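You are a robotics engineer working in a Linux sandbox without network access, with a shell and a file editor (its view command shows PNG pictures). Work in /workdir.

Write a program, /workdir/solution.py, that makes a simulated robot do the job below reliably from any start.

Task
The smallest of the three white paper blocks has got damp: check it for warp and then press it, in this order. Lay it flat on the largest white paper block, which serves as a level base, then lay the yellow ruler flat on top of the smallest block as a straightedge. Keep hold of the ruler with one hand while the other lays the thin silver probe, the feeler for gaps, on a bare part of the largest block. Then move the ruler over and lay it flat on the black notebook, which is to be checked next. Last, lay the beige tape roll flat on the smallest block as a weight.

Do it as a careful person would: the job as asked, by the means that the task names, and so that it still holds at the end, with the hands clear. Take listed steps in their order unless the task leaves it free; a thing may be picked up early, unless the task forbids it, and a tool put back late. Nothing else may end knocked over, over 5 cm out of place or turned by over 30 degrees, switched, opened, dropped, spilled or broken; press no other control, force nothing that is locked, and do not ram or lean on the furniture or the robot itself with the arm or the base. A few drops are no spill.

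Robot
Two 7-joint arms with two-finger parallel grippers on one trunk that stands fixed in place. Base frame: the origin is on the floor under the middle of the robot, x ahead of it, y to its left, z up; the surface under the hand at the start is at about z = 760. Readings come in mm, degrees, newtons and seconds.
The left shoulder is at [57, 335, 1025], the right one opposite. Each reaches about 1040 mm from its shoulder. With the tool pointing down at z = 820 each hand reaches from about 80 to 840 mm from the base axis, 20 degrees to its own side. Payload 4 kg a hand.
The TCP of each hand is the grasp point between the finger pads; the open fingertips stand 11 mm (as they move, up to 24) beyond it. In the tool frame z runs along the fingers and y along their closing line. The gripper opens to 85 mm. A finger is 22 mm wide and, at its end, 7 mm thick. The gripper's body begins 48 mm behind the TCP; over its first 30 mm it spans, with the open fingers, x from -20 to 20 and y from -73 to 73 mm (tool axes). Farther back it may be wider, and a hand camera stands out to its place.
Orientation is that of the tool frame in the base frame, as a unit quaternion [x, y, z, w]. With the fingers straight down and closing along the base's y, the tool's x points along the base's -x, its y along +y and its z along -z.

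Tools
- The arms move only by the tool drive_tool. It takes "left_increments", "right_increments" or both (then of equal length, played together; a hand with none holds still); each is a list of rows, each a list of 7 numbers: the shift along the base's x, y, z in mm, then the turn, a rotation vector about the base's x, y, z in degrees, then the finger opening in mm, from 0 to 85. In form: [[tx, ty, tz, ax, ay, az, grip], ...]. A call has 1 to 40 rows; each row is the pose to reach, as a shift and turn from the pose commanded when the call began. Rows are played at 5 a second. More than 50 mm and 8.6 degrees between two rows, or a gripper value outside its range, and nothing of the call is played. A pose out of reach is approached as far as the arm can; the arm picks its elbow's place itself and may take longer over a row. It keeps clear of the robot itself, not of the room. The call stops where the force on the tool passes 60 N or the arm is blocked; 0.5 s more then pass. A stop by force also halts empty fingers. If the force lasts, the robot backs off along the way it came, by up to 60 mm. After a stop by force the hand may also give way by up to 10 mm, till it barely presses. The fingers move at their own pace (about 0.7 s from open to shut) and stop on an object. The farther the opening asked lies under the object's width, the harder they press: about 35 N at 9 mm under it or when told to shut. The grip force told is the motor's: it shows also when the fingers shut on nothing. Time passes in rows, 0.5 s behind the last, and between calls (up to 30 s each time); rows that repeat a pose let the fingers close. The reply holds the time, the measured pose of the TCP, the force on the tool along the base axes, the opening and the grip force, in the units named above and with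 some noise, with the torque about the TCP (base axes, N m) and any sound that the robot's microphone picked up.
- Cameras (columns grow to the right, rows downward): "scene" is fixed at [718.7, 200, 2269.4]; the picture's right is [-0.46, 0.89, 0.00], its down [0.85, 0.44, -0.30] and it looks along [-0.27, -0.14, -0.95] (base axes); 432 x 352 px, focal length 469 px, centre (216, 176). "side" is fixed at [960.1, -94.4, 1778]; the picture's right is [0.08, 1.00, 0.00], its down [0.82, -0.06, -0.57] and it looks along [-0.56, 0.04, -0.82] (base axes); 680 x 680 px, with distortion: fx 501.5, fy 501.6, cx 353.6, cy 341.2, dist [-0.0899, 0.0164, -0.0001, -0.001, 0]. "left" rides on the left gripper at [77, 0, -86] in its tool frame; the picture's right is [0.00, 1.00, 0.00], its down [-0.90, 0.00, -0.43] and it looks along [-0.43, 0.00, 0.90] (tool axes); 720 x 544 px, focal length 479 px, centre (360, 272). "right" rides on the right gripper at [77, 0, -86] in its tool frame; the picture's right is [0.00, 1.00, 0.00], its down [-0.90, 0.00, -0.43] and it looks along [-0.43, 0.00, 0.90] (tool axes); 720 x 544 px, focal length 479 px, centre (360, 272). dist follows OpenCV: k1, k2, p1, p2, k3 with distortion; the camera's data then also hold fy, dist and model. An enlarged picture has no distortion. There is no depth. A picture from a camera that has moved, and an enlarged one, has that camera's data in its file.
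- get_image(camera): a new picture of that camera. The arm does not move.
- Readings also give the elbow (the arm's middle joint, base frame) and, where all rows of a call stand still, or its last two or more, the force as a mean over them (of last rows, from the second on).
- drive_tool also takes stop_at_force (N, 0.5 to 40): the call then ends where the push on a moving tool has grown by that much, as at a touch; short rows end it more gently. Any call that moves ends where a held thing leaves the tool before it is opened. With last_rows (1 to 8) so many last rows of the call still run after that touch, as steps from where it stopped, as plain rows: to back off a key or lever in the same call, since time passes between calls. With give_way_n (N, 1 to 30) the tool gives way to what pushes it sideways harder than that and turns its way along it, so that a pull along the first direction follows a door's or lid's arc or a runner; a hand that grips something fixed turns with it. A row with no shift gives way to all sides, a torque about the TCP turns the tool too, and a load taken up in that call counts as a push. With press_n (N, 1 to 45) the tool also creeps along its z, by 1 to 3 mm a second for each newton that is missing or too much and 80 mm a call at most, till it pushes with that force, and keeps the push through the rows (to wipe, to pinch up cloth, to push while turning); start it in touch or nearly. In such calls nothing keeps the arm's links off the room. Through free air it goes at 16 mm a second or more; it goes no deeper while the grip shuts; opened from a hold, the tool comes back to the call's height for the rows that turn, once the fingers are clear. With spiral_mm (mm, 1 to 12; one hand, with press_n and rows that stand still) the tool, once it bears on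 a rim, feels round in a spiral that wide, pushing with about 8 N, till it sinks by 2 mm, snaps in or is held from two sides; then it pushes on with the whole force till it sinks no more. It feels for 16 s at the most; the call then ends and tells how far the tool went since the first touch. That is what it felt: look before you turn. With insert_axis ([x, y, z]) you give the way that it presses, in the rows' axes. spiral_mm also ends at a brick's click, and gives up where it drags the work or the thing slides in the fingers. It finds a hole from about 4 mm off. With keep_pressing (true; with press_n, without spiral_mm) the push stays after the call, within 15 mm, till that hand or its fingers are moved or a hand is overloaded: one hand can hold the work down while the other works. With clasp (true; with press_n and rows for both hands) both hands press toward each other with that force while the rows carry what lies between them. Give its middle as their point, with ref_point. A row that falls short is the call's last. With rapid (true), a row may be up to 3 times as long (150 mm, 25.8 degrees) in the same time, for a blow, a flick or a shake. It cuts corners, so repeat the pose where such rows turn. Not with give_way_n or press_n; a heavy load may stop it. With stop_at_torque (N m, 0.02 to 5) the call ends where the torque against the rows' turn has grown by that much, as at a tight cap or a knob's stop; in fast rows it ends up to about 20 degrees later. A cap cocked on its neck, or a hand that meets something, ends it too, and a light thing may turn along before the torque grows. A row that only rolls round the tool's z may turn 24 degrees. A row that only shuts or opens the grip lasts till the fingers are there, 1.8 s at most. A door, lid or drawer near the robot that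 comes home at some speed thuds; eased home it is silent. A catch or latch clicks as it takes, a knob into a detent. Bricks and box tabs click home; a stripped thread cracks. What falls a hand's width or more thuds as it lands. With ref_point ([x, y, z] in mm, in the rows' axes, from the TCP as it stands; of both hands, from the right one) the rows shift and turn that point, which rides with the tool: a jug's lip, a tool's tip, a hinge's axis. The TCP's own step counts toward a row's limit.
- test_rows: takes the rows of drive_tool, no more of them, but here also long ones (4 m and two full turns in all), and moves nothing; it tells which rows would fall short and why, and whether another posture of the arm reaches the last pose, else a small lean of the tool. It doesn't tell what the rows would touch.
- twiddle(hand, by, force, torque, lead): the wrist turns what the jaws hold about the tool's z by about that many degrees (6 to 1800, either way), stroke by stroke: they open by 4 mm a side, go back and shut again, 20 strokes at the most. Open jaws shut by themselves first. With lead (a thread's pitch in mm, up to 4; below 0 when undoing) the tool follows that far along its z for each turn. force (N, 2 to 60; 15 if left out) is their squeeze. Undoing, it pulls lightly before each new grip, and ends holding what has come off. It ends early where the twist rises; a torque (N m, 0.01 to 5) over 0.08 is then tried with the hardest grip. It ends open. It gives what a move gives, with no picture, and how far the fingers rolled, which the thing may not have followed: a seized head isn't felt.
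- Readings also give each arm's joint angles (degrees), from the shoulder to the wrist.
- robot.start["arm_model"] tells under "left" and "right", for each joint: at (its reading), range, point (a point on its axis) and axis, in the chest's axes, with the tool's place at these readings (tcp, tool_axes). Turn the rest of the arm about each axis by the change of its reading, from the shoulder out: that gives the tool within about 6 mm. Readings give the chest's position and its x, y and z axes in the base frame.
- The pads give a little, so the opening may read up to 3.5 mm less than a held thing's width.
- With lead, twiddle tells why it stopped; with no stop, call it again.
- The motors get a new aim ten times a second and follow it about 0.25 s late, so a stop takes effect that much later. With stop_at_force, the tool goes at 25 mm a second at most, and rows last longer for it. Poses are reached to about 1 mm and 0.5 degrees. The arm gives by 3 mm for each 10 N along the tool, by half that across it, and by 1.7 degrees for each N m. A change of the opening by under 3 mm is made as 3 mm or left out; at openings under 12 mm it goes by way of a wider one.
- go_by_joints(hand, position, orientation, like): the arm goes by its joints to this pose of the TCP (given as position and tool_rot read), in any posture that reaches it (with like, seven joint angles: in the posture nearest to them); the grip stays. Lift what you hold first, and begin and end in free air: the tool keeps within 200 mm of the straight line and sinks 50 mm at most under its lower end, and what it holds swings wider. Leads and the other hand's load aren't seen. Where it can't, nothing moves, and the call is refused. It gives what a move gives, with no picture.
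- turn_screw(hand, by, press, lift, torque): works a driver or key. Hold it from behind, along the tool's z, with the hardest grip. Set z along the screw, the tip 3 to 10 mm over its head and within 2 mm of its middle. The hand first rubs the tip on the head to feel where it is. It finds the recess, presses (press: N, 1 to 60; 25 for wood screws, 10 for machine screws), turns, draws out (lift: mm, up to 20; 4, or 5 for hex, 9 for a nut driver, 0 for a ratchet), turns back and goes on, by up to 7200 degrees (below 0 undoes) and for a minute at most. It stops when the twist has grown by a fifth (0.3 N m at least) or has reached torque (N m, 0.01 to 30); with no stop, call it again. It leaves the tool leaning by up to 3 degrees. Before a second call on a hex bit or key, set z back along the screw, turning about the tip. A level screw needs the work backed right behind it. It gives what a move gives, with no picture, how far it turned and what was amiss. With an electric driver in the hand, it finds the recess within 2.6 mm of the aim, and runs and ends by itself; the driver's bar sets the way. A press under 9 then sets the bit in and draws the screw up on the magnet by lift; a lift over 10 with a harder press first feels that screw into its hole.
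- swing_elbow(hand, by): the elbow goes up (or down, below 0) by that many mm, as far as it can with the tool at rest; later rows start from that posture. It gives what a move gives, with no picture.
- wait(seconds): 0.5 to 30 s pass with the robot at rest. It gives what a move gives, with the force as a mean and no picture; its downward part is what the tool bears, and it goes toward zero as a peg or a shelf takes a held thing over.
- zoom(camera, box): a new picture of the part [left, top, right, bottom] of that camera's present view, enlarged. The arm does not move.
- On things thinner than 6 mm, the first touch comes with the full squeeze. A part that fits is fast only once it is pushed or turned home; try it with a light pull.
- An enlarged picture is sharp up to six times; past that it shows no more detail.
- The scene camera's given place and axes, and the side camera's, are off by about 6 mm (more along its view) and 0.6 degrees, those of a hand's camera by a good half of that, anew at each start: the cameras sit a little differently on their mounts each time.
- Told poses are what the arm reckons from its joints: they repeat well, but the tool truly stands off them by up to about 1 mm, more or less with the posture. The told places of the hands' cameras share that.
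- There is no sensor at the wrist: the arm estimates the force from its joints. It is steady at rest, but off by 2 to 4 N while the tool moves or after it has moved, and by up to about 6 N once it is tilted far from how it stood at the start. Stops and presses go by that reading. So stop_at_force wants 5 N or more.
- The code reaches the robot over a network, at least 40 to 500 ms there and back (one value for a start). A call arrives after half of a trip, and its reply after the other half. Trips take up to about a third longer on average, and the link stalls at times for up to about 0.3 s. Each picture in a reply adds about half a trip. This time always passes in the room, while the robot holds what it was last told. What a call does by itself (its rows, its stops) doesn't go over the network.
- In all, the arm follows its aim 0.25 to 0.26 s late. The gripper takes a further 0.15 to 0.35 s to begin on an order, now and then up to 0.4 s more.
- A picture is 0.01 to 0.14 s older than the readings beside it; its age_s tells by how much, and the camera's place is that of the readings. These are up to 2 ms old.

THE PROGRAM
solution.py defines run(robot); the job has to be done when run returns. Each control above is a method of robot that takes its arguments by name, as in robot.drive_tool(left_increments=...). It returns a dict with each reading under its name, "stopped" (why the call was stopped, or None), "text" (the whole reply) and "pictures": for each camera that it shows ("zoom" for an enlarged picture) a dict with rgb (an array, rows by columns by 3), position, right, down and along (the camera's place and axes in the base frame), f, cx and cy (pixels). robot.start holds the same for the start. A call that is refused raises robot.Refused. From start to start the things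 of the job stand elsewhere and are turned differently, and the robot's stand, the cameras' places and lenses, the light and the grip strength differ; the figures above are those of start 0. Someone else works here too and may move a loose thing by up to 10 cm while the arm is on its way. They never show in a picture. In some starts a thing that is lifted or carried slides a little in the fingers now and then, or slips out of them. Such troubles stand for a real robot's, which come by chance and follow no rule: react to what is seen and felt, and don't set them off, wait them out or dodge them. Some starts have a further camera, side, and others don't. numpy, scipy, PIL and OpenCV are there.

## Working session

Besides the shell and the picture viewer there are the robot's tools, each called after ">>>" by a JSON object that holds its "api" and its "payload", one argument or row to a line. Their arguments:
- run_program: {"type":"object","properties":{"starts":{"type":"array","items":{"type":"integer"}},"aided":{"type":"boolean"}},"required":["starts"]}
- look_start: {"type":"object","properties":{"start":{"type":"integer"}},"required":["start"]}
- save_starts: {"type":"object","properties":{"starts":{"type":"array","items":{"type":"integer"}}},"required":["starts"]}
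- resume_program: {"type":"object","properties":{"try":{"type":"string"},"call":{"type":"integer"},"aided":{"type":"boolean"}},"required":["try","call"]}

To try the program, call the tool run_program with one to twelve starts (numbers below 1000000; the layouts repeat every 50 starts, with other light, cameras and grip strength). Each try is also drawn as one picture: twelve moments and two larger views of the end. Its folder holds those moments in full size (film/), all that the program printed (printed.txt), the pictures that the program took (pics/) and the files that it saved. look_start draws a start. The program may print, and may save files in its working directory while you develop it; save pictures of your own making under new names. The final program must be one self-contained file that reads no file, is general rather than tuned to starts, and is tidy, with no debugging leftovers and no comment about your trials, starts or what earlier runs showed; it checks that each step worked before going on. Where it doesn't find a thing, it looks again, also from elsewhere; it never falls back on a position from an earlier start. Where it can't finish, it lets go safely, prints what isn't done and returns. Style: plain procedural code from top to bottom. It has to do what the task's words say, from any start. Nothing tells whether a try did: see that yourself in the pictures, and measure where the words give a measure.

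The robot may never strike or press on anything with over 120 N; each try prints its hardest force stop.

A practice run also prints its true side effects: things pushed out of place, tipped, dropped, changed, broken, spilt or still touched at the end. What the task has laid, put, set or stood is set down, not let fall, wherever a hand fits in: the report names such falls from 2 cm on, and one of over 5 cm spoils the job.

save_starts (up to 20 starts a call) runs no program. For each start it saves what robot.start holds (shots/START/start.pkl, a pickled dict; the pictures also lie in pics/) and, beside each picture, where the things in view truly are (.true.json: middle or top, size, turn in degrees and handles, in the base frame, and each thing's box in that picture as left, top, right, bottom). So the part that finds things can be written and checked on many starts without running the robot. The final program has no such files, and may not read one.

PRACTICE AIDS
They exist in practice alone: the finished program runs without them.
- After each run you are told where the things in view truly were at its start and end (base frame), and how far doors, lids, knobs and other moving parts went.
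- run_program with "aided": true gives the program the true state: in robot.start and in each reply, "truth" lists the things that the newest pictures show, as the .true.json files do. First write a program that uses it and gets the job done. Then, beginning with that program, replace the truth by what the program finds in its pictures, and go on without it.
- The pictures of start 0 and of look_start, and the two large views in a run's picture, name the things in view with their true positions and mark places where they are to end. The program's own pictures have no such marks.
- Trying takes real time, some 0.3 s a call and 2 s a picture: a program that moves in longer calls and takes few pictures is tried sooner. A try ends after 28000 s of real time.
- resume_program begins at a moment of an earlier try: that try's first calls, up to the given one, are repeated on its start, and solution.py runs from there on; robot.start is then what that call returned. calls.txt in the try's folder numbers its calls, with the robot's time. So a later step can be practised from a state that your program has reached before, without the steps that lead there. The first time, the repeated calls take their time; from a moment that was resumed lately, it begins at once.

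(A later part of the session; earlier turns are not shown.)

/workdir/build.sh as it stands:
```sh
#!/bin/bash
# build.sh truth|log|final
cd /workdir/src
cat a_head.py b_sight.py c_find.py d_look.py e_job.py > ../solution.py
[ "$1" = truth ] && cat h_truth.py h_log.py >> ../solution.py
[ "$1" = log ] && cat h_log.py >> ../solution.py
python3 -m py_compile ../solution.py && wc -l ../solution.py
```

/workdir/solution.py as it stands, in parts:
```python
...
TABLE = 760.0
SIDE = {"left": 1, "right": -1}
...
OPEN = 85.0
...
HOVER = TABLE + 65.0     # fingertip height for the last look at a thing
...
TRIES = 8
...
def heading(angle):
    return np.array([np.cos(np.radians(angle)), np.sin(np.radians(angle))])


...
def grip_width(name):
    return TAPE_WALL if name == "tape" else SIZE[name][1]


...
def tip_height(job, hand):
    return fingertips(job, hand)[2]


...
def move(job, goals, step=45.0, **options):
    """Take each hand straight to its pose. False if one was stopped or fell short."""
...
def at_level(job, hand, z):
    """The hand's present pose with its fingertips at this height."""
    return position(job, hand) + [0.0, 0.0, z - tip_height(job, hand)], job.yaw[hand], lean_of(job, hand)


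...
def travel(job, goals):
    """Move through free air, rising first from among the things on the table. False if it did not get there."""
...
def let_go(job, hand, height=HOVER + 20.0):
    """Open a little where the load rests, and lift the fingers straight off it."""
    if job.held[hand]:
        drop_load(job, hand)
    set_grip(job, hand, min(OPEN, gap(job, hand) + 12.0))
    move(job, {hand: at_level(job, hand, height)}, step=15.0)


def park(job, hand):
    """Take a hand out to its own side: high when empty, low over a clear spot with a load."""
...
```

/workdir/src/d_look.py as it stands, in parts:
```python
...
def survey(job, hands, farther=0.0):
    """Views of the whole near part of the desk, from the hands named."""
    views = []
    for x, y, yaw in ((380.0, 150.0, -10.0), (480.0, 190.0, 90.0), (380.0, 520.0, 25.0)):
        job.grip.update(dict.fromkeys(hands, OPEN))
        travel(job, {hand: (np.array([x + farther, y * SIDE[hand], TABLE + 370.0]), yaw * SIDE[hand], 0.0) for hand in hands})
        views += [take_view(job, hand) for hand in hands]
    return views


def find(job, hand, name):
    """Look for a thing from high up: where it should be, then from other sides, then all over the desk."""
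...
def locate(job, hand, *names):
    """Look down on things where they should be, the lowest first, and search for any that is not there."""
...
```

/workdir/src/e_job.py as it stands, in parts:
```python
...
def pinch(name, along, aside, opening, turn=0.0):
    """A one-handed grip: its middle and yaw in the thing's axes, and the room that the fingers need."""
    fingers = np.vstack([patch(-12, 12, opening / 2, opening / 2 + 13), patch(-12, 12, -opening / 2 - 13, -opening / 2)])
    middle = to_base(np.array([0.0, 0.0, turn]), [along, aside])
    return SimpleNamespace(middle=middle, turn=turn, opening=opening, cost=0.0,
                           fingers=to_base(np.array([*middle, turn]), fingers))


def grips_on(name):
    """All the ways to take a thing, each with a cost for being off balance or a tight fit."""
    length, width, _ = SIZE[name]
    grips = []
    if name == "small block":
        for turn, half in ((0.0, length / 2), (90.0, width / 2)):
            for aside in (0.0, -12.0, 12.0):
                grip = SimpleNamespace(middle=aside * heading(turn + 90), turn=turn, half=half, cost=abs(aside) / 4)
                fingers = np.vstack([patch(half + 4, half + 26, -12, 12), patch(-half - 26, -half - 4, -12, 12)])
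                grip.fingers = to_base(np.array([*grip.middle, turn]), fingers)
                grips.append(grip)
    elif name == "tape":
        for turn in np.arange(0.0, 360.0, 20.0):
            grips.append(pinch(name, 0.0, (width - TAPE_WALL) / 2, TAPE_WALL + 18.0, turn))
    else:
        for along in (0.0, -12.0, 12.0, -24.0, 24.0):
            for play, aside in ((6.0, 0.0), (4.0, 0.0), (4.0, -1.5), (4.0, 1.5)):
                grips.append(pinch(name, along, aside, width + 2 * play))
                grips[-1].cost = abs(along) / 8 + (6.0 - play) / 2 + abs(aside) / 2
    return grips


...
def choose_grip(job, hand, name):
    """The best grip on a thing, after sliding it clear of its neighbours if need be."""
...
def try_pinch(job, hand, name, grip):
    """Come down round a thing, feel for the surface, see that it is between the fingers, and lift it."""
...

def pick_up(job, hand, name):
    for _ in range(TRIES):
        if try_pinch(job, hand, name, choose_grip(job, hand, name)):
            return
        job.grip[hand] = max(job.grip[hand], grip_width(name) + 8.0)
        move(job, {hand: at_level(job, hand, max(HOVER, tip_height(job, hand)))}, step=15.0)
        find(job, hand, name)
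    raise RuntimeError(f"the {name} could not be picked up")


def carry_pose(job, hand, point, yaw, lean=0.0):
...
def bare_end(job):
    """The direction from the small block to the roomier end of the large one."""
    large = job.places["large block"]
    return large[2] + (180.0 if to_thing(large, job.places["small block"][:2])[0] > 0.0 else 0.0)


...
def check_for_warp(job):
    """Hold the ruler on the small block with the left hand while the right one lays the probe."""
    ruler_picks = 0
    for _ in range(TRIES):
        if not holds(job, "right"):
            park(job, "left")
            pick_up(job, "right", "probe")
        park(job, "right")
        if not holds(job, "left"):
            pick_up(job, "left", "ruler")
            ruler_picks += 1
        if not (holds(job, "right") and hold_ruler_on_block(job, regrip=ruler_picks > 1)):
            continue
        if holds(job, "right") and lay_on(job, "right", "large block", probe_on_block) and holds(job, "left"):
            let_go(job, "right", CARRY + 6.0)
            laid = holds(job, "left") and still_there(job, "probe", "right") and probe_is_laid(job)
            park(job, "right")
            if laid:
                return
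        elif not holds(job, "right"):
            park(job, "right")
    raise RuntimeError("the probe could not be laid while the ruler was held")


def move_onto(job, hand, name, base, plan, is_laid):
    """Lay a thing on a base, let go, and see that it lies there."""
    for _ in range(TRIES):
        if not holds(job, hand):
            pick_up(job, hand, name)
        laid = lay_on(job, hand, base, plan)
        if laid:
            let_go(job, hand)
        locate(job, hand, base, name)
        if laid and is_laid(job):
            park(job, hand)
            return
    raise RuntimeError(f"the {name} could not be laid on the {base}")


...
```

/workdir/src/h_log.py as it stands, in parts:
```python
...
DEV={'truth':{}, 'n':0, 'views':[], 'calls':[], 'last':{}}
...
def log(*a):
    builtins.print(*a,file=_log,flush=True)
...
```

```bash
cd /workdir && sed -n '138,232p' runs/014_start58/log.txt | grep -v "^    view\|^try_pinch\|^find" | sed 's/ cpu [0-9.]*//; s/ pin [01]//; s/ j[-0-9]* *//' | cut -c1-170
```

```text
        >> ruler [509.0, -35.0, 797.0] 170.0 tilt 0
    73 t138.9 lay_on |l [503.0, 79.3, 818.9] y26 F[3.1, 0.2, 0.6] g22.4stopped in row 6 (left hand): the held thing left the tool
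        >> ruler [503.0, 44.0, 780.0] -166.0 tilt 15
PRINT The ruler is not in the left hand.
  -> lay_on False
locate left notebook ruler
    74 t140.7 locate |l [457.1, 193.8, 1053.7] y-9 F[2.0, -1.1, -0.5] g85.2
   confirm notebook True [485.3, 290.5, 93.9, 760.0] ERR [3.3, -3.5, -0.1, 0.0] seen 1.00 agree 0.98 worst 0.92 at [485.0, 290.0, 94.0, 760.0]
   confirm ruler False [502.9, 79.2, 26.3, 770.0] ERR [-0.1, 35.2, 12.3, -8.6] seen 1.00 agree 0.00 worst 0.00 at [503.0, 79.0, 26.0, 770.0]
    76 t142.2 find |l [454.5, 95.6, 1103.5] y-20 F[2.1, 1.3, 0.6] g85.2
   recognise ruler True [505.6, 41.9, 14.8, 780.0] ERR [2.6, -2.1, 0.8, 1.4] seen 1.00 agree 0.91 worst 0.00 at [506.0, 42.0, 15.0, 780.0]
pick_up left ruler
   grip ruler mid [0. 0.] turn 0.0 open 46.0 free 90.0
    78 t144.8 try_pinch |l [506.0, 42.0, 847.1] y15 F[1.6, -0.7, -0.7] g46.4
   confirm ruler True [505.4, 42.8, 13.3, 780.0] ERR [2.4, -1.2, -0.7, 1.4] seen 0.58 agree 0.98 worst 0.97 at [505.0, 43.0, 13.0, 780.0]
    80 t146.0 try_pinch |l [504.9, 43.3, 818.9] y13 F[2.6, 0.0, -1.0] g46.4
    81 t148.2 touch_down |l [505.2, 42.5, 801.5] y13 F[1.1, -0.8, 0.7] g46.4stopped in row 9 (left hand): touch
   confirm ruler True [505.5, 42.1, 12.9, 780.0] ERR [2.5, -1.9, -1.1, 2.4] seen 0.21 agree 0.98 worst 0.96 at [506.0, 42.0, 13.0, 780.0]
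    83 t149.2 shut_on |l [505.2, 42.7, 801.4] y13 F[-0.2, -1.5, 3.2] g46.4
    84 t151.7 set_grip |l [507.2, 43.4, 803.7] y13 F[2.1, 1.6, -0.5] g22.0stopped in row 2 (left hand): the held thing left the tool
        >> postcard block [507.0, -32.0, 775.0] -96.0 tilt 0
        >> ruler [502.0, 68.0, 769.0] 177.0 tilt 11
PRINT The ruler is not in the left hand.
  -> try_pinch False
    85 t153.0 pick_up |l [506.9, 42.9, 849.3] y13 F[1.4, -1.5, 0.3] g42.0
    86 t154.9 find |l [458.0, 63.0, 1104.2] y-23 F[1.7, -1.1, 0.7] g85.2
   recognise ruler True [502.0, 64.5, 177.2, 770.0] ERR [0.0, -3.5, 0.2, 2.4] seen 0.94 agree 1.00 worst 0.95 at [502.0, 64.0, 177.0, 770.0]
slide_free left ruler
    88 t159.6 slide_free |l [502.1, 63.5, 848.3] y87 F[1.1, 0.5, 1.1] g0.0
   confirm ruler True [502.2, 69.4, 176.7, 770.0] ERR [0.2, 1.4, -0.3, 2.4] seen 0.67 agree 0.99 worst 0.99 at [502.0, 69.0, 177.0, 770.0]
    90 t162.7 touch_down |l [502.5, 64.2, 813.1] y87 F[2.1, 0.7, 1.1] g0.0
    91 t165.0 touch_down |l [502.0, 63.2, 796.9] y87 F[1.8, 1.0, 1.3] g0.0stopped in row 8 (left hand): touch
        >> ruler [502.0, 68.0, 771.0] 178.0 tilt 3
    92 t167.3 slide_free |l [502.5, 80.1, 790.0] y87 F[1.8, 1.6, 0.6] g0.0
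        >> ruler [502.0, 81.0, 761.0] 176.0 tilt 0
    93 t168.7 slide_free |l [502.5, 79.3, 849.2] y88 F[1.7, 0.0, -1.2] g0.0
  -> slide_free True
    94 t172.4 find |l [454.0, 99.0, 1104.4] y-20 F[3.2, -0.4, 1.6] g85.2
   recognise ruler True [505.9, 79.2, 176.2, 760.0] ERR [3.9, -1.8, 0.2, 0.4] seen 1.00 agree 0.90 worst 0.84 at [506.0, 79.0, 176.0, 760.0]
slide_free left ruler
    96 t177.2 slide_free |l [505.6, 78.6, 848.9] y86 F[1.0, -1.9, 0.0] g0.0
   confirm ruler True [506.1, 84.0, 176.1, 760.0] ERR [4.1, 3.0, 0.1, 0.4] seen 0.71 agree 1.00 worst 1.00 at [506.0, 84.0, 176.0, 760.0]
    98 t180.3 touch_down |l [505.6, 79.0, 812.8] y86 F[0.5, 0.6, -0.5] g0.0
    99 t183.0 touch_down |l [505.3, 78.7, 786.8] y86 F[0.9, -2.1, 1.3] g0.0stopped in row 11 (left hand): touch
    100 t185.6 slide_free |l [520.7, 95.9, 786.6] y86 F[-0.1, -4.3, 9.1] g0.0
        >> ruler [518.0, 99.0, 761.0] 176.0 tilt 0
    101 t187.2 slide_free |l [519.0, 97.6, 844.0] y86 F[0.6, -2.2, 0.5] g0.0
  -> slide_free True
    102 t190.8 find |l [469.8, 114.4, 1103.4] y-17 F[1.6, -1.2, -0.9] g84.8
   recognise ruler True [543.2, 95.5, 176.0, 760.0] ERR [26.2, -3.5, 0.0, 0.4] seen 1.00 agree 0.79 worst 0.00 at [543.0, 96.0, 176.0, 760.0]
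   grip ruler mid [0. 0.] turn 0.0 open 46.0 free 10.4
    104 t193.4 try_pinch |l [543.2, 95.8, 847.1] y-4 F[0.9, -1.0, 0.3] g46.0
   confirm ruler True [543.3, 96.2, 176.1, 760.0] ERR [26.3, -2.8, 0.1, 0.4] seen 0.75 agree 0.87 worst 0.00 at [543.0, 96.0, 176.0, 760.0]
    106 t194.6 try_pinch |l [542.5, 96.3, 817.1] y-4 F[1.3, -0.3, 0.6] g46.0
    107 t198.0 touch_down |l [543.1, 96.1, 781.5] y-4 F[1.2, -0.6, 2.1] g46.0stopped in row 14 (left hand): touch
   confirm ruler True [543.3, 96.6, 176.1, 760.0] ERR [26.3, -2.4, 0.1, 0.4] seen 0.20 agree 1.00 worst 1.00 at [543.0, 97.0, 176.0, 760.0]
    109 t198.9 shut_on |l [543.4, 96.2, 781.5] y-4 F[1.2, -0.3, 3.3] g46.0
    110 t200.3 set_grip |l [543.8, 95.6, 783.2] y-4 F[2.2, -1.3, 6.3] g34.1
    111 t201.9 try_pinch |l [542.6, 96.5, 815.5] y-4 F[1.3, -0.6, -0.4] g34.1
        >> ruler [516.0, 98.0, 794.0] 176.0 tilt 0
  -> try_pinch True
lay_on left notebook
    112 t205.2 lay_on |l [485.2, 291.3, 819.8] y93 F[2.1, -0.9, -0.1] g34.1
        >> ruler [487.0, 265.0, 798.0] -87.0 tilt 0
   confirm notebook True [483.1, 290.4, 93.6, 760.0] ERR [1.1, -3.6, -0.4, 0.0] seen 0.30 agree 0.92 worst 0.86 at [483.0, 290.0, 94.0, 760.0]
    114 t206.2 lay_on |l [483.2, 290.7, 818.7] y94 F[2.9, -1.9, -0.2] g34.1
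        >> ruler [485.0, 264.0, 797.0] -86.0 tilt 1
    115 t208.6 touch_down |l [483.4, 290.2, 796.3] y94 F[1.7, -1.1, 1.8] g34.1stopped in row 9 (left hand): touch
        >> ruler [485.0, 264.0, 775.0] -86.0 tilt 0
   confirm notebook True [484.3, 290.4, 91.3, 760.0] ERR [2.3, -3.6, -2.7, 0.0] seen 0.15 agree 0.99 worst 0.99 at [484.0, 290.0, 91.0, 760.0]
  -> lay_on True
    117 t210.1 set_grip |l [483.5, 290.2, 796.3] y94 F[2.0, -1.3, 1.2] g46.0
    118 t211.6 let_go |l [483.7, 290.9, 867.0] y94 F[2.7, -0.4, 0.8] g46.0
locate left notebook ruler
    119 t214.8 locate |l [446.4, 287.5, 1053.7] y4 F[1.7, -2.1, -1.0] g84.8
```

```bash
cd /workdir && python3 - <<'EOF'
def sub(f,a,b,n=1):
    p='/workdir/'+f; s=open(p).read(); assert s.count(a)>=1,(f,a); open(p,'w').write(s.replace(a,b))
sub('src/d_look.py','''    for x, y, yaw in ((380.0, 150.0, -10.0), (480.0, 190.0, 90.0), (380.0, 520.0, 25.0)):
        job.grip.update(dict.fromkeys(hands, OPEN))
        travel(job, {hand: (np.array([x + farther, y * SIDE[hand], TABLE + 370.0]), yaw * SIDE[hand], 0.0) for hand in hands})
''','''    job.grip.update(dict.fromkeys(hands, OPEN))
    for x, y, height, yaw in ((380, 150, 370, -10), (470, 150, 140, 30), (480, 190, 370, 90), (380, 520, 370, 25)):
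        travel(job, {hand: (np.array([x + farther, y * SIDE[hand], TABLE + height]), yaw * SIDE[hand], 0.0) for hand in hands})
''')
sub('src/e_job.py','''def pick_up(job, hand, name):
    for _ in range(TRIES):
        if try_pinch(job, hand, name, choose_grip(job, hand, name)):
            return
        job.grip[hand] = max(job.grip[hand], grip_width(name) + 8.0)
        move(job, {hand: at_level(job, hand, max(HOVER, tip_height(job, hand)))}, step=15.0)
        find(job, hand, name)
''','''def pick_up(job, hand, name):
    """Take a thing in one hand. It is sought anew if it has fallen, and after each miss."""
    for misses in range(TRIES):
        if misses or job.leniency[name]:
            find(job, hand, name)
        if try_pinch(job, hand, name, choose_grip(job, hand, name)):
            return
        job.grip[hand] = max(job.grip[hand], grip_width(name) + 8.0)
        move(job, {hand: at_level(job, hand, max(HOVER, tip_height(job, hand)))}, step=15.0)
''')
sub('src/e_job.py','''        for along in (0.0, -12.0, 12.0, -24.0, 24.0):
            for play, aside in ((6.0, 0.0), (4.0, 0.0), (4.0, -1.5), (4.0, 1.5)):
                grips.append(pinch(name, along, aside, width + 2 * play))
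                grips[-1].cost = abs(along) / 8 + (6.0 - play) / 2 + abs(aside) / 2
''','''        ample = 9.0 if name == "probe" else 6.0
        for along in (0.0, -12.0, 12.0, -24.0, 24.0):
            for play, aside in ((ample, 0.0), (5.0, 0.0), (4.0, 0.0), (4.0, -1.5), (4.0, 1.5)):
                grips.append(pinch(name, along, aside, width + 2 * play))
                grips[-1].cost = abs(along) / 8 + (ample - play) / 2 + abs(aside) / 2
''')
sub('src/e_job.py','''        if laid:
            let_go(job, hand)
        locate(job, hand, base, name)
        if laid and is_laid(job):
            park(job, hand)
            return
''','''        if not laid:
            continue
        let_go(job, hand)
        locate(job, hand, base, name)
        if is_laid(job):
            park(job, hand)
            return
''')
sub('src/e_job.py','''        laid = lay_on(job, hand, base, plan)
        if not laid:
            continue
''','''        if not lay_on(job, hand, base, plan):
            continue
''')
open('/workdir/src/h_inject.py','w').write('''
_lay=lay_on; _seen=set()
def lay_on(job,hand,base,plan):
    key=(job.held[hand],base); rng=np.random.default_rng(int(abs(DEV['t0']['ruler']['centre'][1])*7+job.now['time']*10))
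    if key not in _seen and key!=('probe','large block'):
        _seen.add(key)
        if base=='notebook': d=rng.uniform(35,100)*heading(rng.uniform(0,360))
        else:
            L=job.places['large block']; a=bare_end(job); d=rng.uniform(25,70)*heading(a+rng.uniform(-25,25))
        if base=='notebook' or rng.random()<0.6:
            job.places[base]=job.places[base]+[*d,rng.uniform(-4,4),0]; log('PRINT INJECT',key,np.round(d))
    return _lay(job,hand,base,plan)
''')
s=open('build.sh').read().replace('python3 -m','[ "$1" = inject ] && cat h_log.py h_inject.py >> ../solution.py\npython3 -m'); open('build.sh','w').write(s)
EOF
./build.sh inject
```

```text
1366 ../solution.py
```

>>> {"api": "run_program", "payload": {
  "starts": [59,65,66,67,68,69,70,71],
  "aided": true
}}

```text
start 59: the program ran to its end; ended at 63 s after 34 calls; force stops 0; side effects: none; picture: runs/015_start59/film.png
truly, at the start (base frame, mm): postcard block middle [426.0, -179.0, 765.0], turned 99.0 degrees; large paper block middle [461.0, 29.0, 765.0], turned -3.0 degrees; ruler middle [495.0, 280.0, 761.0], turned 174.0 degrees; stirring probe middle [510.0, -358.0, 764.0], turned 4.0 degrees; notebook middle [419.0, 459.0, 766.0], turned -9.0 degrees; masking tape middle [516.0, -516.0, 772.0], turned -33.0 degrees; cerulean blue tube middle [684.0, -275.0, 768.0], turned -87.0 degrees; fine marker middle [684.0, -347.0, 765.0], turned -96.0 degrees; burnt sienna tube middle [678.0, -238.0, 768.0], turned -94.0 degrees; cerulean blue tube cap middle [721.0, -273.0, 770.0], turned -87.0 degrees; burnt sienna tube cap middle [715.0, -240.0, 770.0], turned -94.0 degrees; marker cap middle [734.0, -351.0, 765.0], turned -96.0 degrees; pencil middle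 [710.0, -420.0, 764.0], turned 6.0 degrees; palette tin middle [680.0, -120.0, 767.0], turned -90.0 degrees; palette tin lid middle [753.0, -120.0, 766.0], turned to 182.0 degrees (shut 0.0, open 182.0); blank half pan middle [820.0, -248.0, 766.0], turned -60.0 degrees
truly, at the end (base frame, mm): postcard block middle [426.0, -179.0, 765.0], turned 99.0 degrees; large paper block middle [461.0, 29.0, 765.0], turned -3.0 degrees; ruler middle [495.0, 280.0, 761.0], turned 174.0 degrees; stirring probe middle [510.0, -358.0, 764.0], turned 4.0 degrees; notebook middle [419.0, 459.0, 766.0], turned -9.0 degrees; masking tape middle [516.0, -516.0, 772.0], turned -33.0 degrees; watercolor block middle [695.0, 450.0, 765.0], turned -87.0 degrees; sponge middle [665.0, 605.0, 776.0]; fine marker middle [684.0, -347.0, 765.0], turned -96.0 degrees; pencil middle [710.0, -420.0, 764.0], turned 6.0 degrees; cerulean blue tube middle [684.0, -275.0, 768.0], turned -87.0 degrees; marker cap middle [734.0, -351.0, 765.0], turned -96.0 degrees; burnt sienna tube middle [678.0, -238.0, 768.0], turned -94.0 degrees; cerulean blue tube cap middle [721.0, -273.0, 770.0], turned -87.0 degrees; arylide yellow deep half pan middle [717.0, 267.0, 765.0], turned 4.0 degrees; burnt sienna tube cap middle [715.0, -240.0, 770.0], turned -94.0 degrees
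truly, parts that move: palette tin lid turns from 0 (shut) to 182 (open) degrees: 182 at the start, 182 to 182 on the way, 182 at the end
Stopped: the large block is not to be found. Not done: lay the small block on the large one; hold the ruler on it and lay the probe; lay the ruler on the notebook; lay the tape on the small block.

start 65: the program ran to its end; ended at 236 s after 152 calls; force stops 0; side effects: none; picture: runs/015_start65/film.png
truly, at the start (base frame, mm): postcard block middle [402.0, -142.0, 765.0], turned -25.0 degrees; large paper block middle [463.0, 102.0, 765.0], turned 84.0 degrees; ruler middle [510.0, 400.0, 761.0], turned -90.0 degrees; stirring probe middle [510.0, -150.0, 764.0], turned -90.0 degrees; notebook middle [369.0, 395.0, 766.0], turned 173.0 degrees; masking tape middle [497.0, -462.0, 772.0], turned 32.0 degrees; quinacridone gold half pan middle [648.0, 260.0, 765.0], turned 12.0 degrees; arylide yellow deep half pan middle [667.0, 316.0, 765.0], turned 4.0 degrees; quinacridone burnt orange half pan middle [664.0, 275.0, 765.0], turned -56.0 degrees; quinacridone red half pan middle [667.0, 249.0, 765.0], turned -98.0 degrees; naphthol red half pan middle [658.0, 230.0, 765.0], turned -92.0 degrees; alizarin crimson half pan middle [658.0, 209.0, 765.0], turned -91.0 degrees; arylide yellow deep tube middle [724.0, 313.0, 768.0], turned -105.0 degrees; quinacridone burnt orange tube middle [717.0, 272.0, 768.0], turned -97.0 degrees; ultramarine blue half pan middle [657.0, 182.0, 765.0], turned -84.0 degrees; burnt sienna tube middle [628.0, -188.0, 768.0], turned -94.0 degrees
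truly, at the end (base frame, mm): postcard block middle [466.0, 152.0, 775.0], turned -7.0 degrees; large paper block middle [463.0, 102.0, 765.0], turned 84.0 degrees; ruler middle [367.0, 391.0, 774.0], turned -97.0 degrees; stirring probe middle [451.0, 3.0, 773.0], turned -6.0 degrees; notebook middle [369.0, 395.0, 766.0], turned 173.0 degrees; masking tape middle [467.0, 149.0, 792.0], turned 33.0 degrees; watercolor block middle [645.0, 500.0, 765.0], turned -87.0 degrees; pencil middle [660.0, -370.0, 764.0], turned 6.0 degrees; fine marker middle [634.0, -297.0, 765.0], turned -96.0 degrees; sponge middle [615.0, 655.0, 776.0]; arylide yellow deep half pan middle [667.0, 316.0, 765.0], turned 4.0 degrees; quinacridone gold half pan middle [648.0, 260.0, 765.0], turned 12.0 degrees; quinacridone burnt orange half pan middle [664.0, 275.0, 765.0], turned -56.0 degrees; marker cap middle [684.0, -302.0, 765.0], turned -96.0 degrees; cerulean blue tube middle [634.0, -225.0, 768.0], turned -87.0 degrees; round brush middle [743.0, 501.0, 764.0], turned 91.0 degrees
truly, parts that move: palette tin lid turns from 0 (shut) to 182 (open) degrees: 182 at the start, 182 to 182 on the way, 182 at the end; scale tare button slides from 0 (shut) to 2 (open) mm: -0 at the start, -0 to -0 on the way, -0 at the end
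The ruler is not in the left hand.
Done.

start 66: the program ran to its end; ended at 172 s after 108 calls; force stops 0; side effects: none; picture: runs/015_start66/film.png
truly, at the start (base frame, mm): postcard block middle [470.0, -150.0, 765.0], turned -90.0 degrees; large paper block middle [480.0, 100.0, 765.0], turned -90.0 degrees; ruler middle [560.0, 400.0, 761.0], turned -90.0 degrees; stirring probe middle [583.0, -188.0, 764.0], turned 124.0 degrees; notebook middle [423.0, 410.0, 766.0], turned -170.0 degrees; masking tape middle [409.0, -331.0, 772.0], turned 57.0 degrees; burnt sienna tube middle [678.0, -188.0, 768.0], turned -94.0 degrees; palette tin middle [680.0, -70.0, 767.0], turned -90.0 degrees; cerulean blue tube middle [684.0, -225.0, 768.0], turned -87.0 degrees; burnt sienna tube cap middle [715.0, -190.0, 770.0], turned -94.0 degrees; quinacridone gold tube middle [684.0, 106.0, 766.0], turned 3.0 degrees; quinacridone gold half pan middle [698.0, 260.0, 765.0], turned 12.0 degrees; cerulean blue tube cap middle [721.0, -223.0, 770.0], turned -87.0 degrees; alizarin crimson half pan middle [708.0, 209.0, 765.0], turned -91.0 degrees; ultramarine blue half pan middle [707.0, 182.0, 765.0], turned -84.0 degrees; french ultramarine half pan middle [703.0, 158.0, 765.0], turned -84.0 degrees
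truly, at the end (base frame, mm): postcard block middle [479.0, 137.0, 775.0], turned -89.0 degrees; large paper block middle [480.0, 100.0, 765.0], turned -90.0 degrees; ruler middle [442.0, 278.0, 779.0], turned -80.0 degrees; stirring probe middle [478.0, 1.0, 773.0], turned 180.0 degrees; notebook middle [423.0, 410.0, 766.0], turned -170.0 degrees; masking tape middle [409.0, -331.0, 772.0], turned 57.0 degrees; watercolor block middle [695.0, 500.0, 765.0], turned -87.0 degrees; pencil middle [710.0, -370.0, 764.0], turned 6.0 degrees; fine marker middle [684.0, -297.0, 765.0], turned -96.0 degrees; sponge middle [665.0, 655.0, 776.0]; arylide yellow deep half pan middle [717.0, 317.0, 765.0], turned 4.0 degrees; quinacridone gold half pan middle [698.0, 260.0, 765.0], turned 12.0 degrees; quinacridone burnt orange half pan middle [714.0, 275.0, 765.0], turned -55.0 degrees; cerulean blue tube middle [684.0, -225.0, 768.0], turned -87.0 degrees; marker cap middle [734.0, -301.0, 765.0], turned -96.0 degrees; quinacridone red half pan middle [716.0, 250.0, 765.0], turned -98.0 degrees
truly, parts that move: palette tin lid turns from 0 (shut) to 182 (open) degrees: 182 at the start, 182 to 182 on the way, 182 at the end
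The ruler is not in the left hand.
Stopped: the notebook is not to be found. Not done: lay the ruler on the notebook; lay the tape on the small block.

start 67: the program ran to its end; ended at 240 s after 123 calls; force stops 0; side effects: none; picture: runs/015_start67/film.png
truly, at the start (base frame, mm): postcard block middle [470.0, -200.0, 765.0], turned -90.0 degrees; large paper block middle [503.0, 47.0, 765.0], turned -81.0 degrees; ruler middle [560.0, 350.0, 761.0], turned -90.0 degrees; stirring probe middle [560.0, -200.0, 764.0], turned -90.0 degrees; notebook middle [440.0, 370.0, 766.0], turned 0.0 degrees; masking tape middle [475.0, -456.0, 772.0], turned 132.0 degrees; quinacridone gold half pan middle [698.0, 210.0, 765.0], turned 12.0 degrees; naphthol red half pan middle [708.0, 180.0, 765.0], turned -92.0 degrees; quinacridone burnt orange half pan middle [714.0, 225.0, 765.0], turned -56.0 degrees; alizarin crimson half pan middle [708.0, 159.0, 765.0], turned -91.0 degrees; quinacridone red half pan middle [717.0, 199.0, 765.0], turned -98.0 degrees; ultramarine blue half pan middle [707.0, 132.0, 765.0], turned -84.0 degrees; arylide yellow deep half pan middle [717.0, 266.0, 765.0], turned 4.0 degrees; french ultramarine half pan middle [703.0, 108.0, 765.0], turned -84.0 degrees; quinacridone gold tube middle [684.0, 56.0, 766.0], turned 3.0 degrees; sap green half pan middle [705.0, 88.0, 765.0], turned -92.0 degrees
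truly, at the end (base frame, mm): postcard block middle [494.0, 87.0, 775.0], turned -81.0 degrees; large paper block middle [503.0, 47.0, 765.0], turned -81.0 degrees; ruler middle [444.0, 371.0, 774.0], turned -90.0 degrees; stirring probe middle [519.0, -52.0, 773.0], turned 9.0 degrees; notebook middle [440.0, 370.0, 766.0], turned 0.0 degrees; masking tape middle [492.0, 86.0, 792.0], turned 126.0 degrees; watercolor block middle [695.0, 450.0, 765.0], turned -87.0 degrees; sponge middle [665.0, 605.0, 776.0]; fine marker middle [684.0, -347.0, 765.0], turned -96.0 degrees; pencil middle [710.0, -420.0, 764.0], turned 6.0 degrees; cerulean blue tube middle [684.0, -275.0, 768.0], turned -87.0 degrees; marker cap middle [734.0, -352.0, 765.0], turned -96.0 degrees; burnt sienna tube middle [678.0, -238.0, 768.0], turned -94.0 degrees; cerulean blue tube cap middle [721.0, -273.0, 770.0], turned -87.0 degrees; arylide yellow deep half pan middle [717.0, 266.0, 765.0], turned 4.0 degrees; burnt sienna tube cap middle [715.0, -240.0, 770.0], turned -94.0 degrees
truly, parts that move: palette tin lid turns from 0 (shut) to 182 (open) degrees: 182 at the start, 182 to 182 on the way, 182 at the end
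The tape is not in the right hand.
Done.

start 68: the program ran to its end; ended at 427 s after 302 calls; force stops 0; side effects: none; picture: runs/015_start68/film.png
truly, at the start (base frame, mm): postcard block middle [355.0, -304.0, 765.0], turned 93.0 degrees; large paper block middle [403.0, 50.0, 765.0], turned 81.0 degrees; ruler middle [528.0, 550.0, 761.0], turned -92.0 degrees; stirring probe middle [487.0, -276.0, 764.0], turned 117.0 degrees; notebook middle [397.0, 521.0, 766.0], turned 178.0 degrees; masking tape middle [397.0, -509.0, 772.0], turned 128.0 degrees; quinacridone gold half pan middle [648.0, 210.0, 765.0], turned 12.0 degrees; naphthol red half pan middle [658.0, 180.0, 765.0], turned -92.0 degrees; alizarin crimson half pan middle [658.0, 159.0, 765.0], turned -91.0 degrees; quinacridone burnt orange half pan middle [664.0, 225.0, 765.0], turned -55.0 degrees; quinacridone red half pan middle [666.0, 200.0, 765.0], turned -98.0 degrees; ultramarine blue half pan middle [657.0, 132.0, 765.0], turned -84.0 degrees; arylide yellow deep half pan middle [667.0, 267.0, 765.0], turned 4.0 degrees; french ultramarine half pan middle [653.0, 108.0, 765.0], turned -84.0 degrees; quinacridone gold tube middle [634.0, 56.0, 766.0], turned 3.0 degrees; sap green half pan middle [655.0, 88.0, 765.0], turned -92.0 degrees
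truly, at the end (base frame, mm): postcard block middle [424.0, 151.0, 775.0], turned 88.0 degrees; large paper block middle [403.0, 50.0, 765.0], turned 81.0 degrees; ruler middle [393.0, 519.0, 774.0], turned -92.0 degrees; stirring probe middle [389.0, -41.0, 773.0], turned 157.0 degrees; notebook middle [397.0, 521.0, 766.0], turned 178.0 degrees; masking tape middle [422.0, 151.0, 792.0], turned 124.0 degrees; watercolor block middle [645.0, 450.0, 765.0], turned -87.0 degrees; sponge middle [615.0, 605.0, 776.0]; fine marker middle [634.0, -347.0, 765.0], turned -96.0 degrees; pencil middle [660.0, -420.0, 764.0], turned 6.0 degrees; cerulean blue tube middle [634.0, -275.0, 768.0], turned -87.0 degrees; marker cap middle [684.0, -351.0, 765.0], turned -96.0 degrees; burnt sienna tube middle [628.0, -238.0, 768.0], turned -94.0 degrees; cerulean blue tube cap middle [671.0, -273.0, 770.0], turned -87.0 degrees; arylide yellow deep half pan middle [667.0, 267.0, 765.0], turned 4.0 degrees; round brush middle [743.0, 451.0, 764.0], turned 91.0 degrees
truly, parts that move: palette tin lid turns from 0 (shut) to 182 (open) degrees: 182 at the start, 182 to 182 on the way, 182 at the end; scale tare button slides from 0 (shut) to 2 (open) mm: -0 at the start, -0 to -0 on the way, -0 at the end
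A hand met something beside the small block.
The ruler is not in the left hand.
The ruler is not in the left hand.
The ruler is not in the left hand.
The tape did not come to rest on the small block.
The tape is not in the right hand.
Done.

start 69: the program ran to its end; ended at 215 s after 139 calls; force stops 0; side effects: none; picture: runs/015_start69/film.png
truly, at the start (base frame, mm): postcard block middle [420.0, -234.0, 765.0], turned -14.0 degrees; large paper block middle [471.0, -28.0, 765.0], turned -178.0 degrees; ruler middle [478.0, 155.0, 761.0], turned 3.0 degrees; stirring probe middle [575.0, -278.0, 764.0], turned 110.0 degrees; notebook middle [472.0, 455.0, 766.0], turned 88.0 degrees; masking tape middle [442.0, -584.0, 772.0], turned -30.0 degrees; quinacridone gold tube middle [684.0, 6.0, 766.0], turned 3.0 degrees; french ultramarine half pan middle [703.0, 58.0, 765.0], turned -84.0 degrees; sap green half pan middle [705.0, 38.0, 765.0], turned -92.0 degrees; ultramarine blue half pan middle [707.0, 82.0, 765.0], turned -84.0 degrees; burnt sienna tube middle [678.0, -288.0, 768.0], turned -94.0 degrees; leaf green half pan middle [705.0, 15.0, 765.0], turned -88.0 degrees; alizarin crimson half pan middle [708.0, 109.0, 765.0], turned -91.0 degrees; naphthol red half pan middle [708.0, 130.0, 765.0], turned -92.0 degrees; quinacridone gold half pan middle [698.0, 160.0, 765.0], turned 12.0 degrees; cerulean blue tube middle [684.0, -325.0, 768.0], turned -87.0 degrees
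truly, at the end (base frame, mm): postcard block middle [511.0, -24.0, 775.0], turned 2.0 degrees; large paper block middle [471.0, -28.0, 765.0], turned -178.0 degrees; ruler middle [447.0, 457.0, 774.0], turned -1.0 degrees; stirring probe middle [373.0, -28.0, 773.0], turned 93.0 degrees; notebook middle [472.0, 455.0, 766.0], turned 88.0 degrees; masking tape middle [512.0, -25.0, 792.0], turned -31.0 degrees; sponge middle [665.0, 555.0, 776.0]; fine marker middle [684.0, -397.0, 765.0], turned -96.0 degrees; watercolor block middle [695.0, 400.0, 765.0], turned -87.0 degrees; pencil middle [710.0, -470.0, 764.0], turned 6.0 degrees; cerulean blue tube middle [684.0, -325.0, 768.0], turned -87.0 degrees; burnt sienna tube middle [678.0, -288.0, 768.0], turned -94.0 degrees; marker cap middle [734.0, -402.0, 765.0], turned -96.0 degrees; cerulean blue tube cap middle [721.0, -323.0, 770.0], turned -87.0 degrees; burnt sienna tube cap middle [715.0, -290.0, 770.0], turned -94.0 degrees; round brush middle [793.0, 401.0, 764.0], turned 91.0 degrees
truly, parts that move: palette tin lid turns from 0 (shut) to 182 (open) degrees: 182 at the start, 182 to 182 on the way, 182 at the end
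Done.

start 70: the program ran to its end; ended at 201 s after 109 calls; force stops 0; side effects: none; picture: runs/015_start70/film.png
truly, at the start (base frame, mm): postcard block middle [364.0, -185.0, 765.0], turned -73.0 degrees; large paper block middle [430.0, 50.0, 765.0], turned -90.0 degrees; ruler middle [510.0, 350.0, 761.0], turned -90.0 degrees; stirring probe middle [344.0, -384.0, 764.0], turned 93.0 degrees; notebook middle [384.0, 281.0, 766.0], turned -87.0 degrees; masking tape middle [456.0, -439.0, 772.0], turned -128.0 degrees; burnt sienna tube middle [628.0, -238.0, 768.0], turned -94.0 degrees; cerulean blue tube middle [634.0, -275.0, 768.0], turned -87.0 degrees; fine marker middle [634.0, -347.0, 765.0], turned -96.0 degrees; burnt sienna tube cap middle [665.0, -240.0, 770.0], turned -94.0 degrees; cerulean blue tube cap middle [671.0, -273.0, 770.0], turned -87.0 degrees; palette tin middle [630.0, -120.0, 767.0], turned -90.0 degrees; marker cap middle [684.0, -351.0, 765.0], turned -96.0 degrees; pencil middle [660.0, -420.0, 764.0], turned 6.0 degrees; palette tin lid middle [703.0, -120.0, 766.0], turned to 182.0 degrees (shut 0.0, open 182.0); blank half pan middle [770.0, -248.0, 766.0], turned -60.0 degrees
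truly, at the end (base frame, mm): postcard block middle [427.0, 90.0, 775.0], turned -89.0 degrees; large paper block middle [430.0, 50.0, 765.0], turned -90.0 degrees; ruler middle [510.0, 350.0, 761.0], turned -90.0 degrees; stirring probe middle [377.0, -495.0, 763.0], turned 92.0 degrees; notebook middle [384.0, 281.0, 766.0], turned -87.0 degrees; masking tape middle [503.0, -510.0, 772.0], turned -130.0 degrees; watercolor block middle [645.0, 450.0, 765.0], turned -87.0 degrees; sponge middle [615.0, 605.0, 776.0]; fine marker middle [634.0, -347.0, 765.0], turned -96.0 degrees; pencil middle [660.0, -420.0, 764.0], turned 6.0 degrees; cerulean blue tube middle [634.0, -275.0, 768.0], turned -87.0 degrees; marker cap middle [684.0, -351.0, 765.0], turned -96.0 degrees; burnt sienna tube middle [628.0, -238.0, 768.0], turned -94.0 degrees; cerulean blue tube cap middle [671.0, -273.0, 770.0], turned -87.0 degrees; arylide yellow deep half pan middle [667.0, 267.0, 765.0], turned 4.0 degrees; round brush middle [743.0, 451.0, 764.0], turned 91.0 degrees
truly, parts that move: palette tin lid turns from 0 (shut) to 182 (open) degrees: 182 at the start, 182 to 182 on the way, 182 at the end
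The fingers met something beside the ruler.
The fingers met something beside the ruler.
The fingers met something beside the ruler.
The fingers met something beside the ruler.
The fingers met something beside the ruler.
The fingers met something beside the ruler.
The fingers met something beside the ruler.
The fingers met something beside the ruler.
Stopped: the ruler could not be picked up. Not done: hold the ruler on it and lay the probe; lay the ruler on the notebook; lay the tape on the small block.

start 71: the program ran to its end; ended at 214 s after 128 calls; force stops 0; side effects: none; picture: runs/015_start71/film.png
truly, at the start (base frame, mm): postcard block middle [437.0, -184.0, 765.0], turned 100.0 degrees; large paper block middle [480.0, 50.0, 765.0], turned -90.0 degrees; ruler middle [560.0, 350.0, 761.0], turned -90.0 degrees; stirring probe middle [554.0, -258.0, 764.0], turned -102.0 degrees; notebook middle [441.0, 348.0, 766.0], turned 165.0 degrees; masking tape middle [412.0, -378.0, 772.0], turned 140.0 degrees; quinacridone gold half pan middle [698.0, 210.0, 765.0], turned 12.0 degrees; alizarin crimson half pan middle [708.0, 159.0, 765.0], turned -91.0 degrees; naphthol red half pan middle [708.0, 180.0, 765.0], turned -92.0 degrees; ultramarine blue half pan middle [707.0, 132.0, 765.0], turned -84.0 degrees; quinacridone gold tube middle [684.0, 56.0, 766.0], turned 3.0 degrees; french ultramarine half pan middle [703.0, 108.0, 765.0], turned -84.0 degrees; quinacridone red half pan middle [717.0, 199.0, 765.0], turned -98.0 degrees; quinacridone burnt orange half pan middle [714.0, 225.0, 765.0], turned -56.0 degrees; sap green half pan middle [705.0, 88.0, 765.0], turned -92.0 degrees; leaf green half pan middle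 [705.0, 65.0, 765.0], turned -88.0 degrees
truly, at the end (base frame, mm): postcard block middle [476.0, 86.0, 775.0], turned 89.0 degrees; large paper block middle [480.0, 50.0, 765.0], turned -90.0 degrees; ruler middle [451.0, 401.0, 774.0], turned -104.0 degrees; stirring probe middle [479.0, -51.0, 773.0], turned 1.0 degrees; notebook middle [441.0, 348.0, 766.0], turned 166.0 degrees; masking tape middle [476.0, 84.0, 792.0], turned 137.0 degrees; watercolor block middle [695.0, 450.0, 765.0], turned -87.0 degrees; sponge middle [665.0, 605.0, 776.0]; fine marker middle [684.0, -347.0, 765.0], turned -96.0 degrees; pencil middle [710.0, -420.0, 764.0], turned 6.0 degrees; cerulean blue tube middle [684.0, -275.0, 768.0], turned -87.0 degrees; marker cap middle [734.0, -352.0, 765.0], turned -96.0 degrees; burnt sienna tube middle [678.0, -238.0, 768.0], turned -94.0 degrees; cerulean blue tube cap middle [721.0, -273.0, 770.0], turned -87.0 degrees; arylide yellow deep half pan middle [717.0, 266.0, 765.0], turned 4.0 degrees; burnt sienna tube cap middle [715.0, -240.0, 770.0], turned -94.0 degrees
truly, parts that move: palette tin lid turns from 0 (shut) to 182 (open) degrees: 182 at the start, 182 to 182 on the way, 182 at the end
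Done.
```

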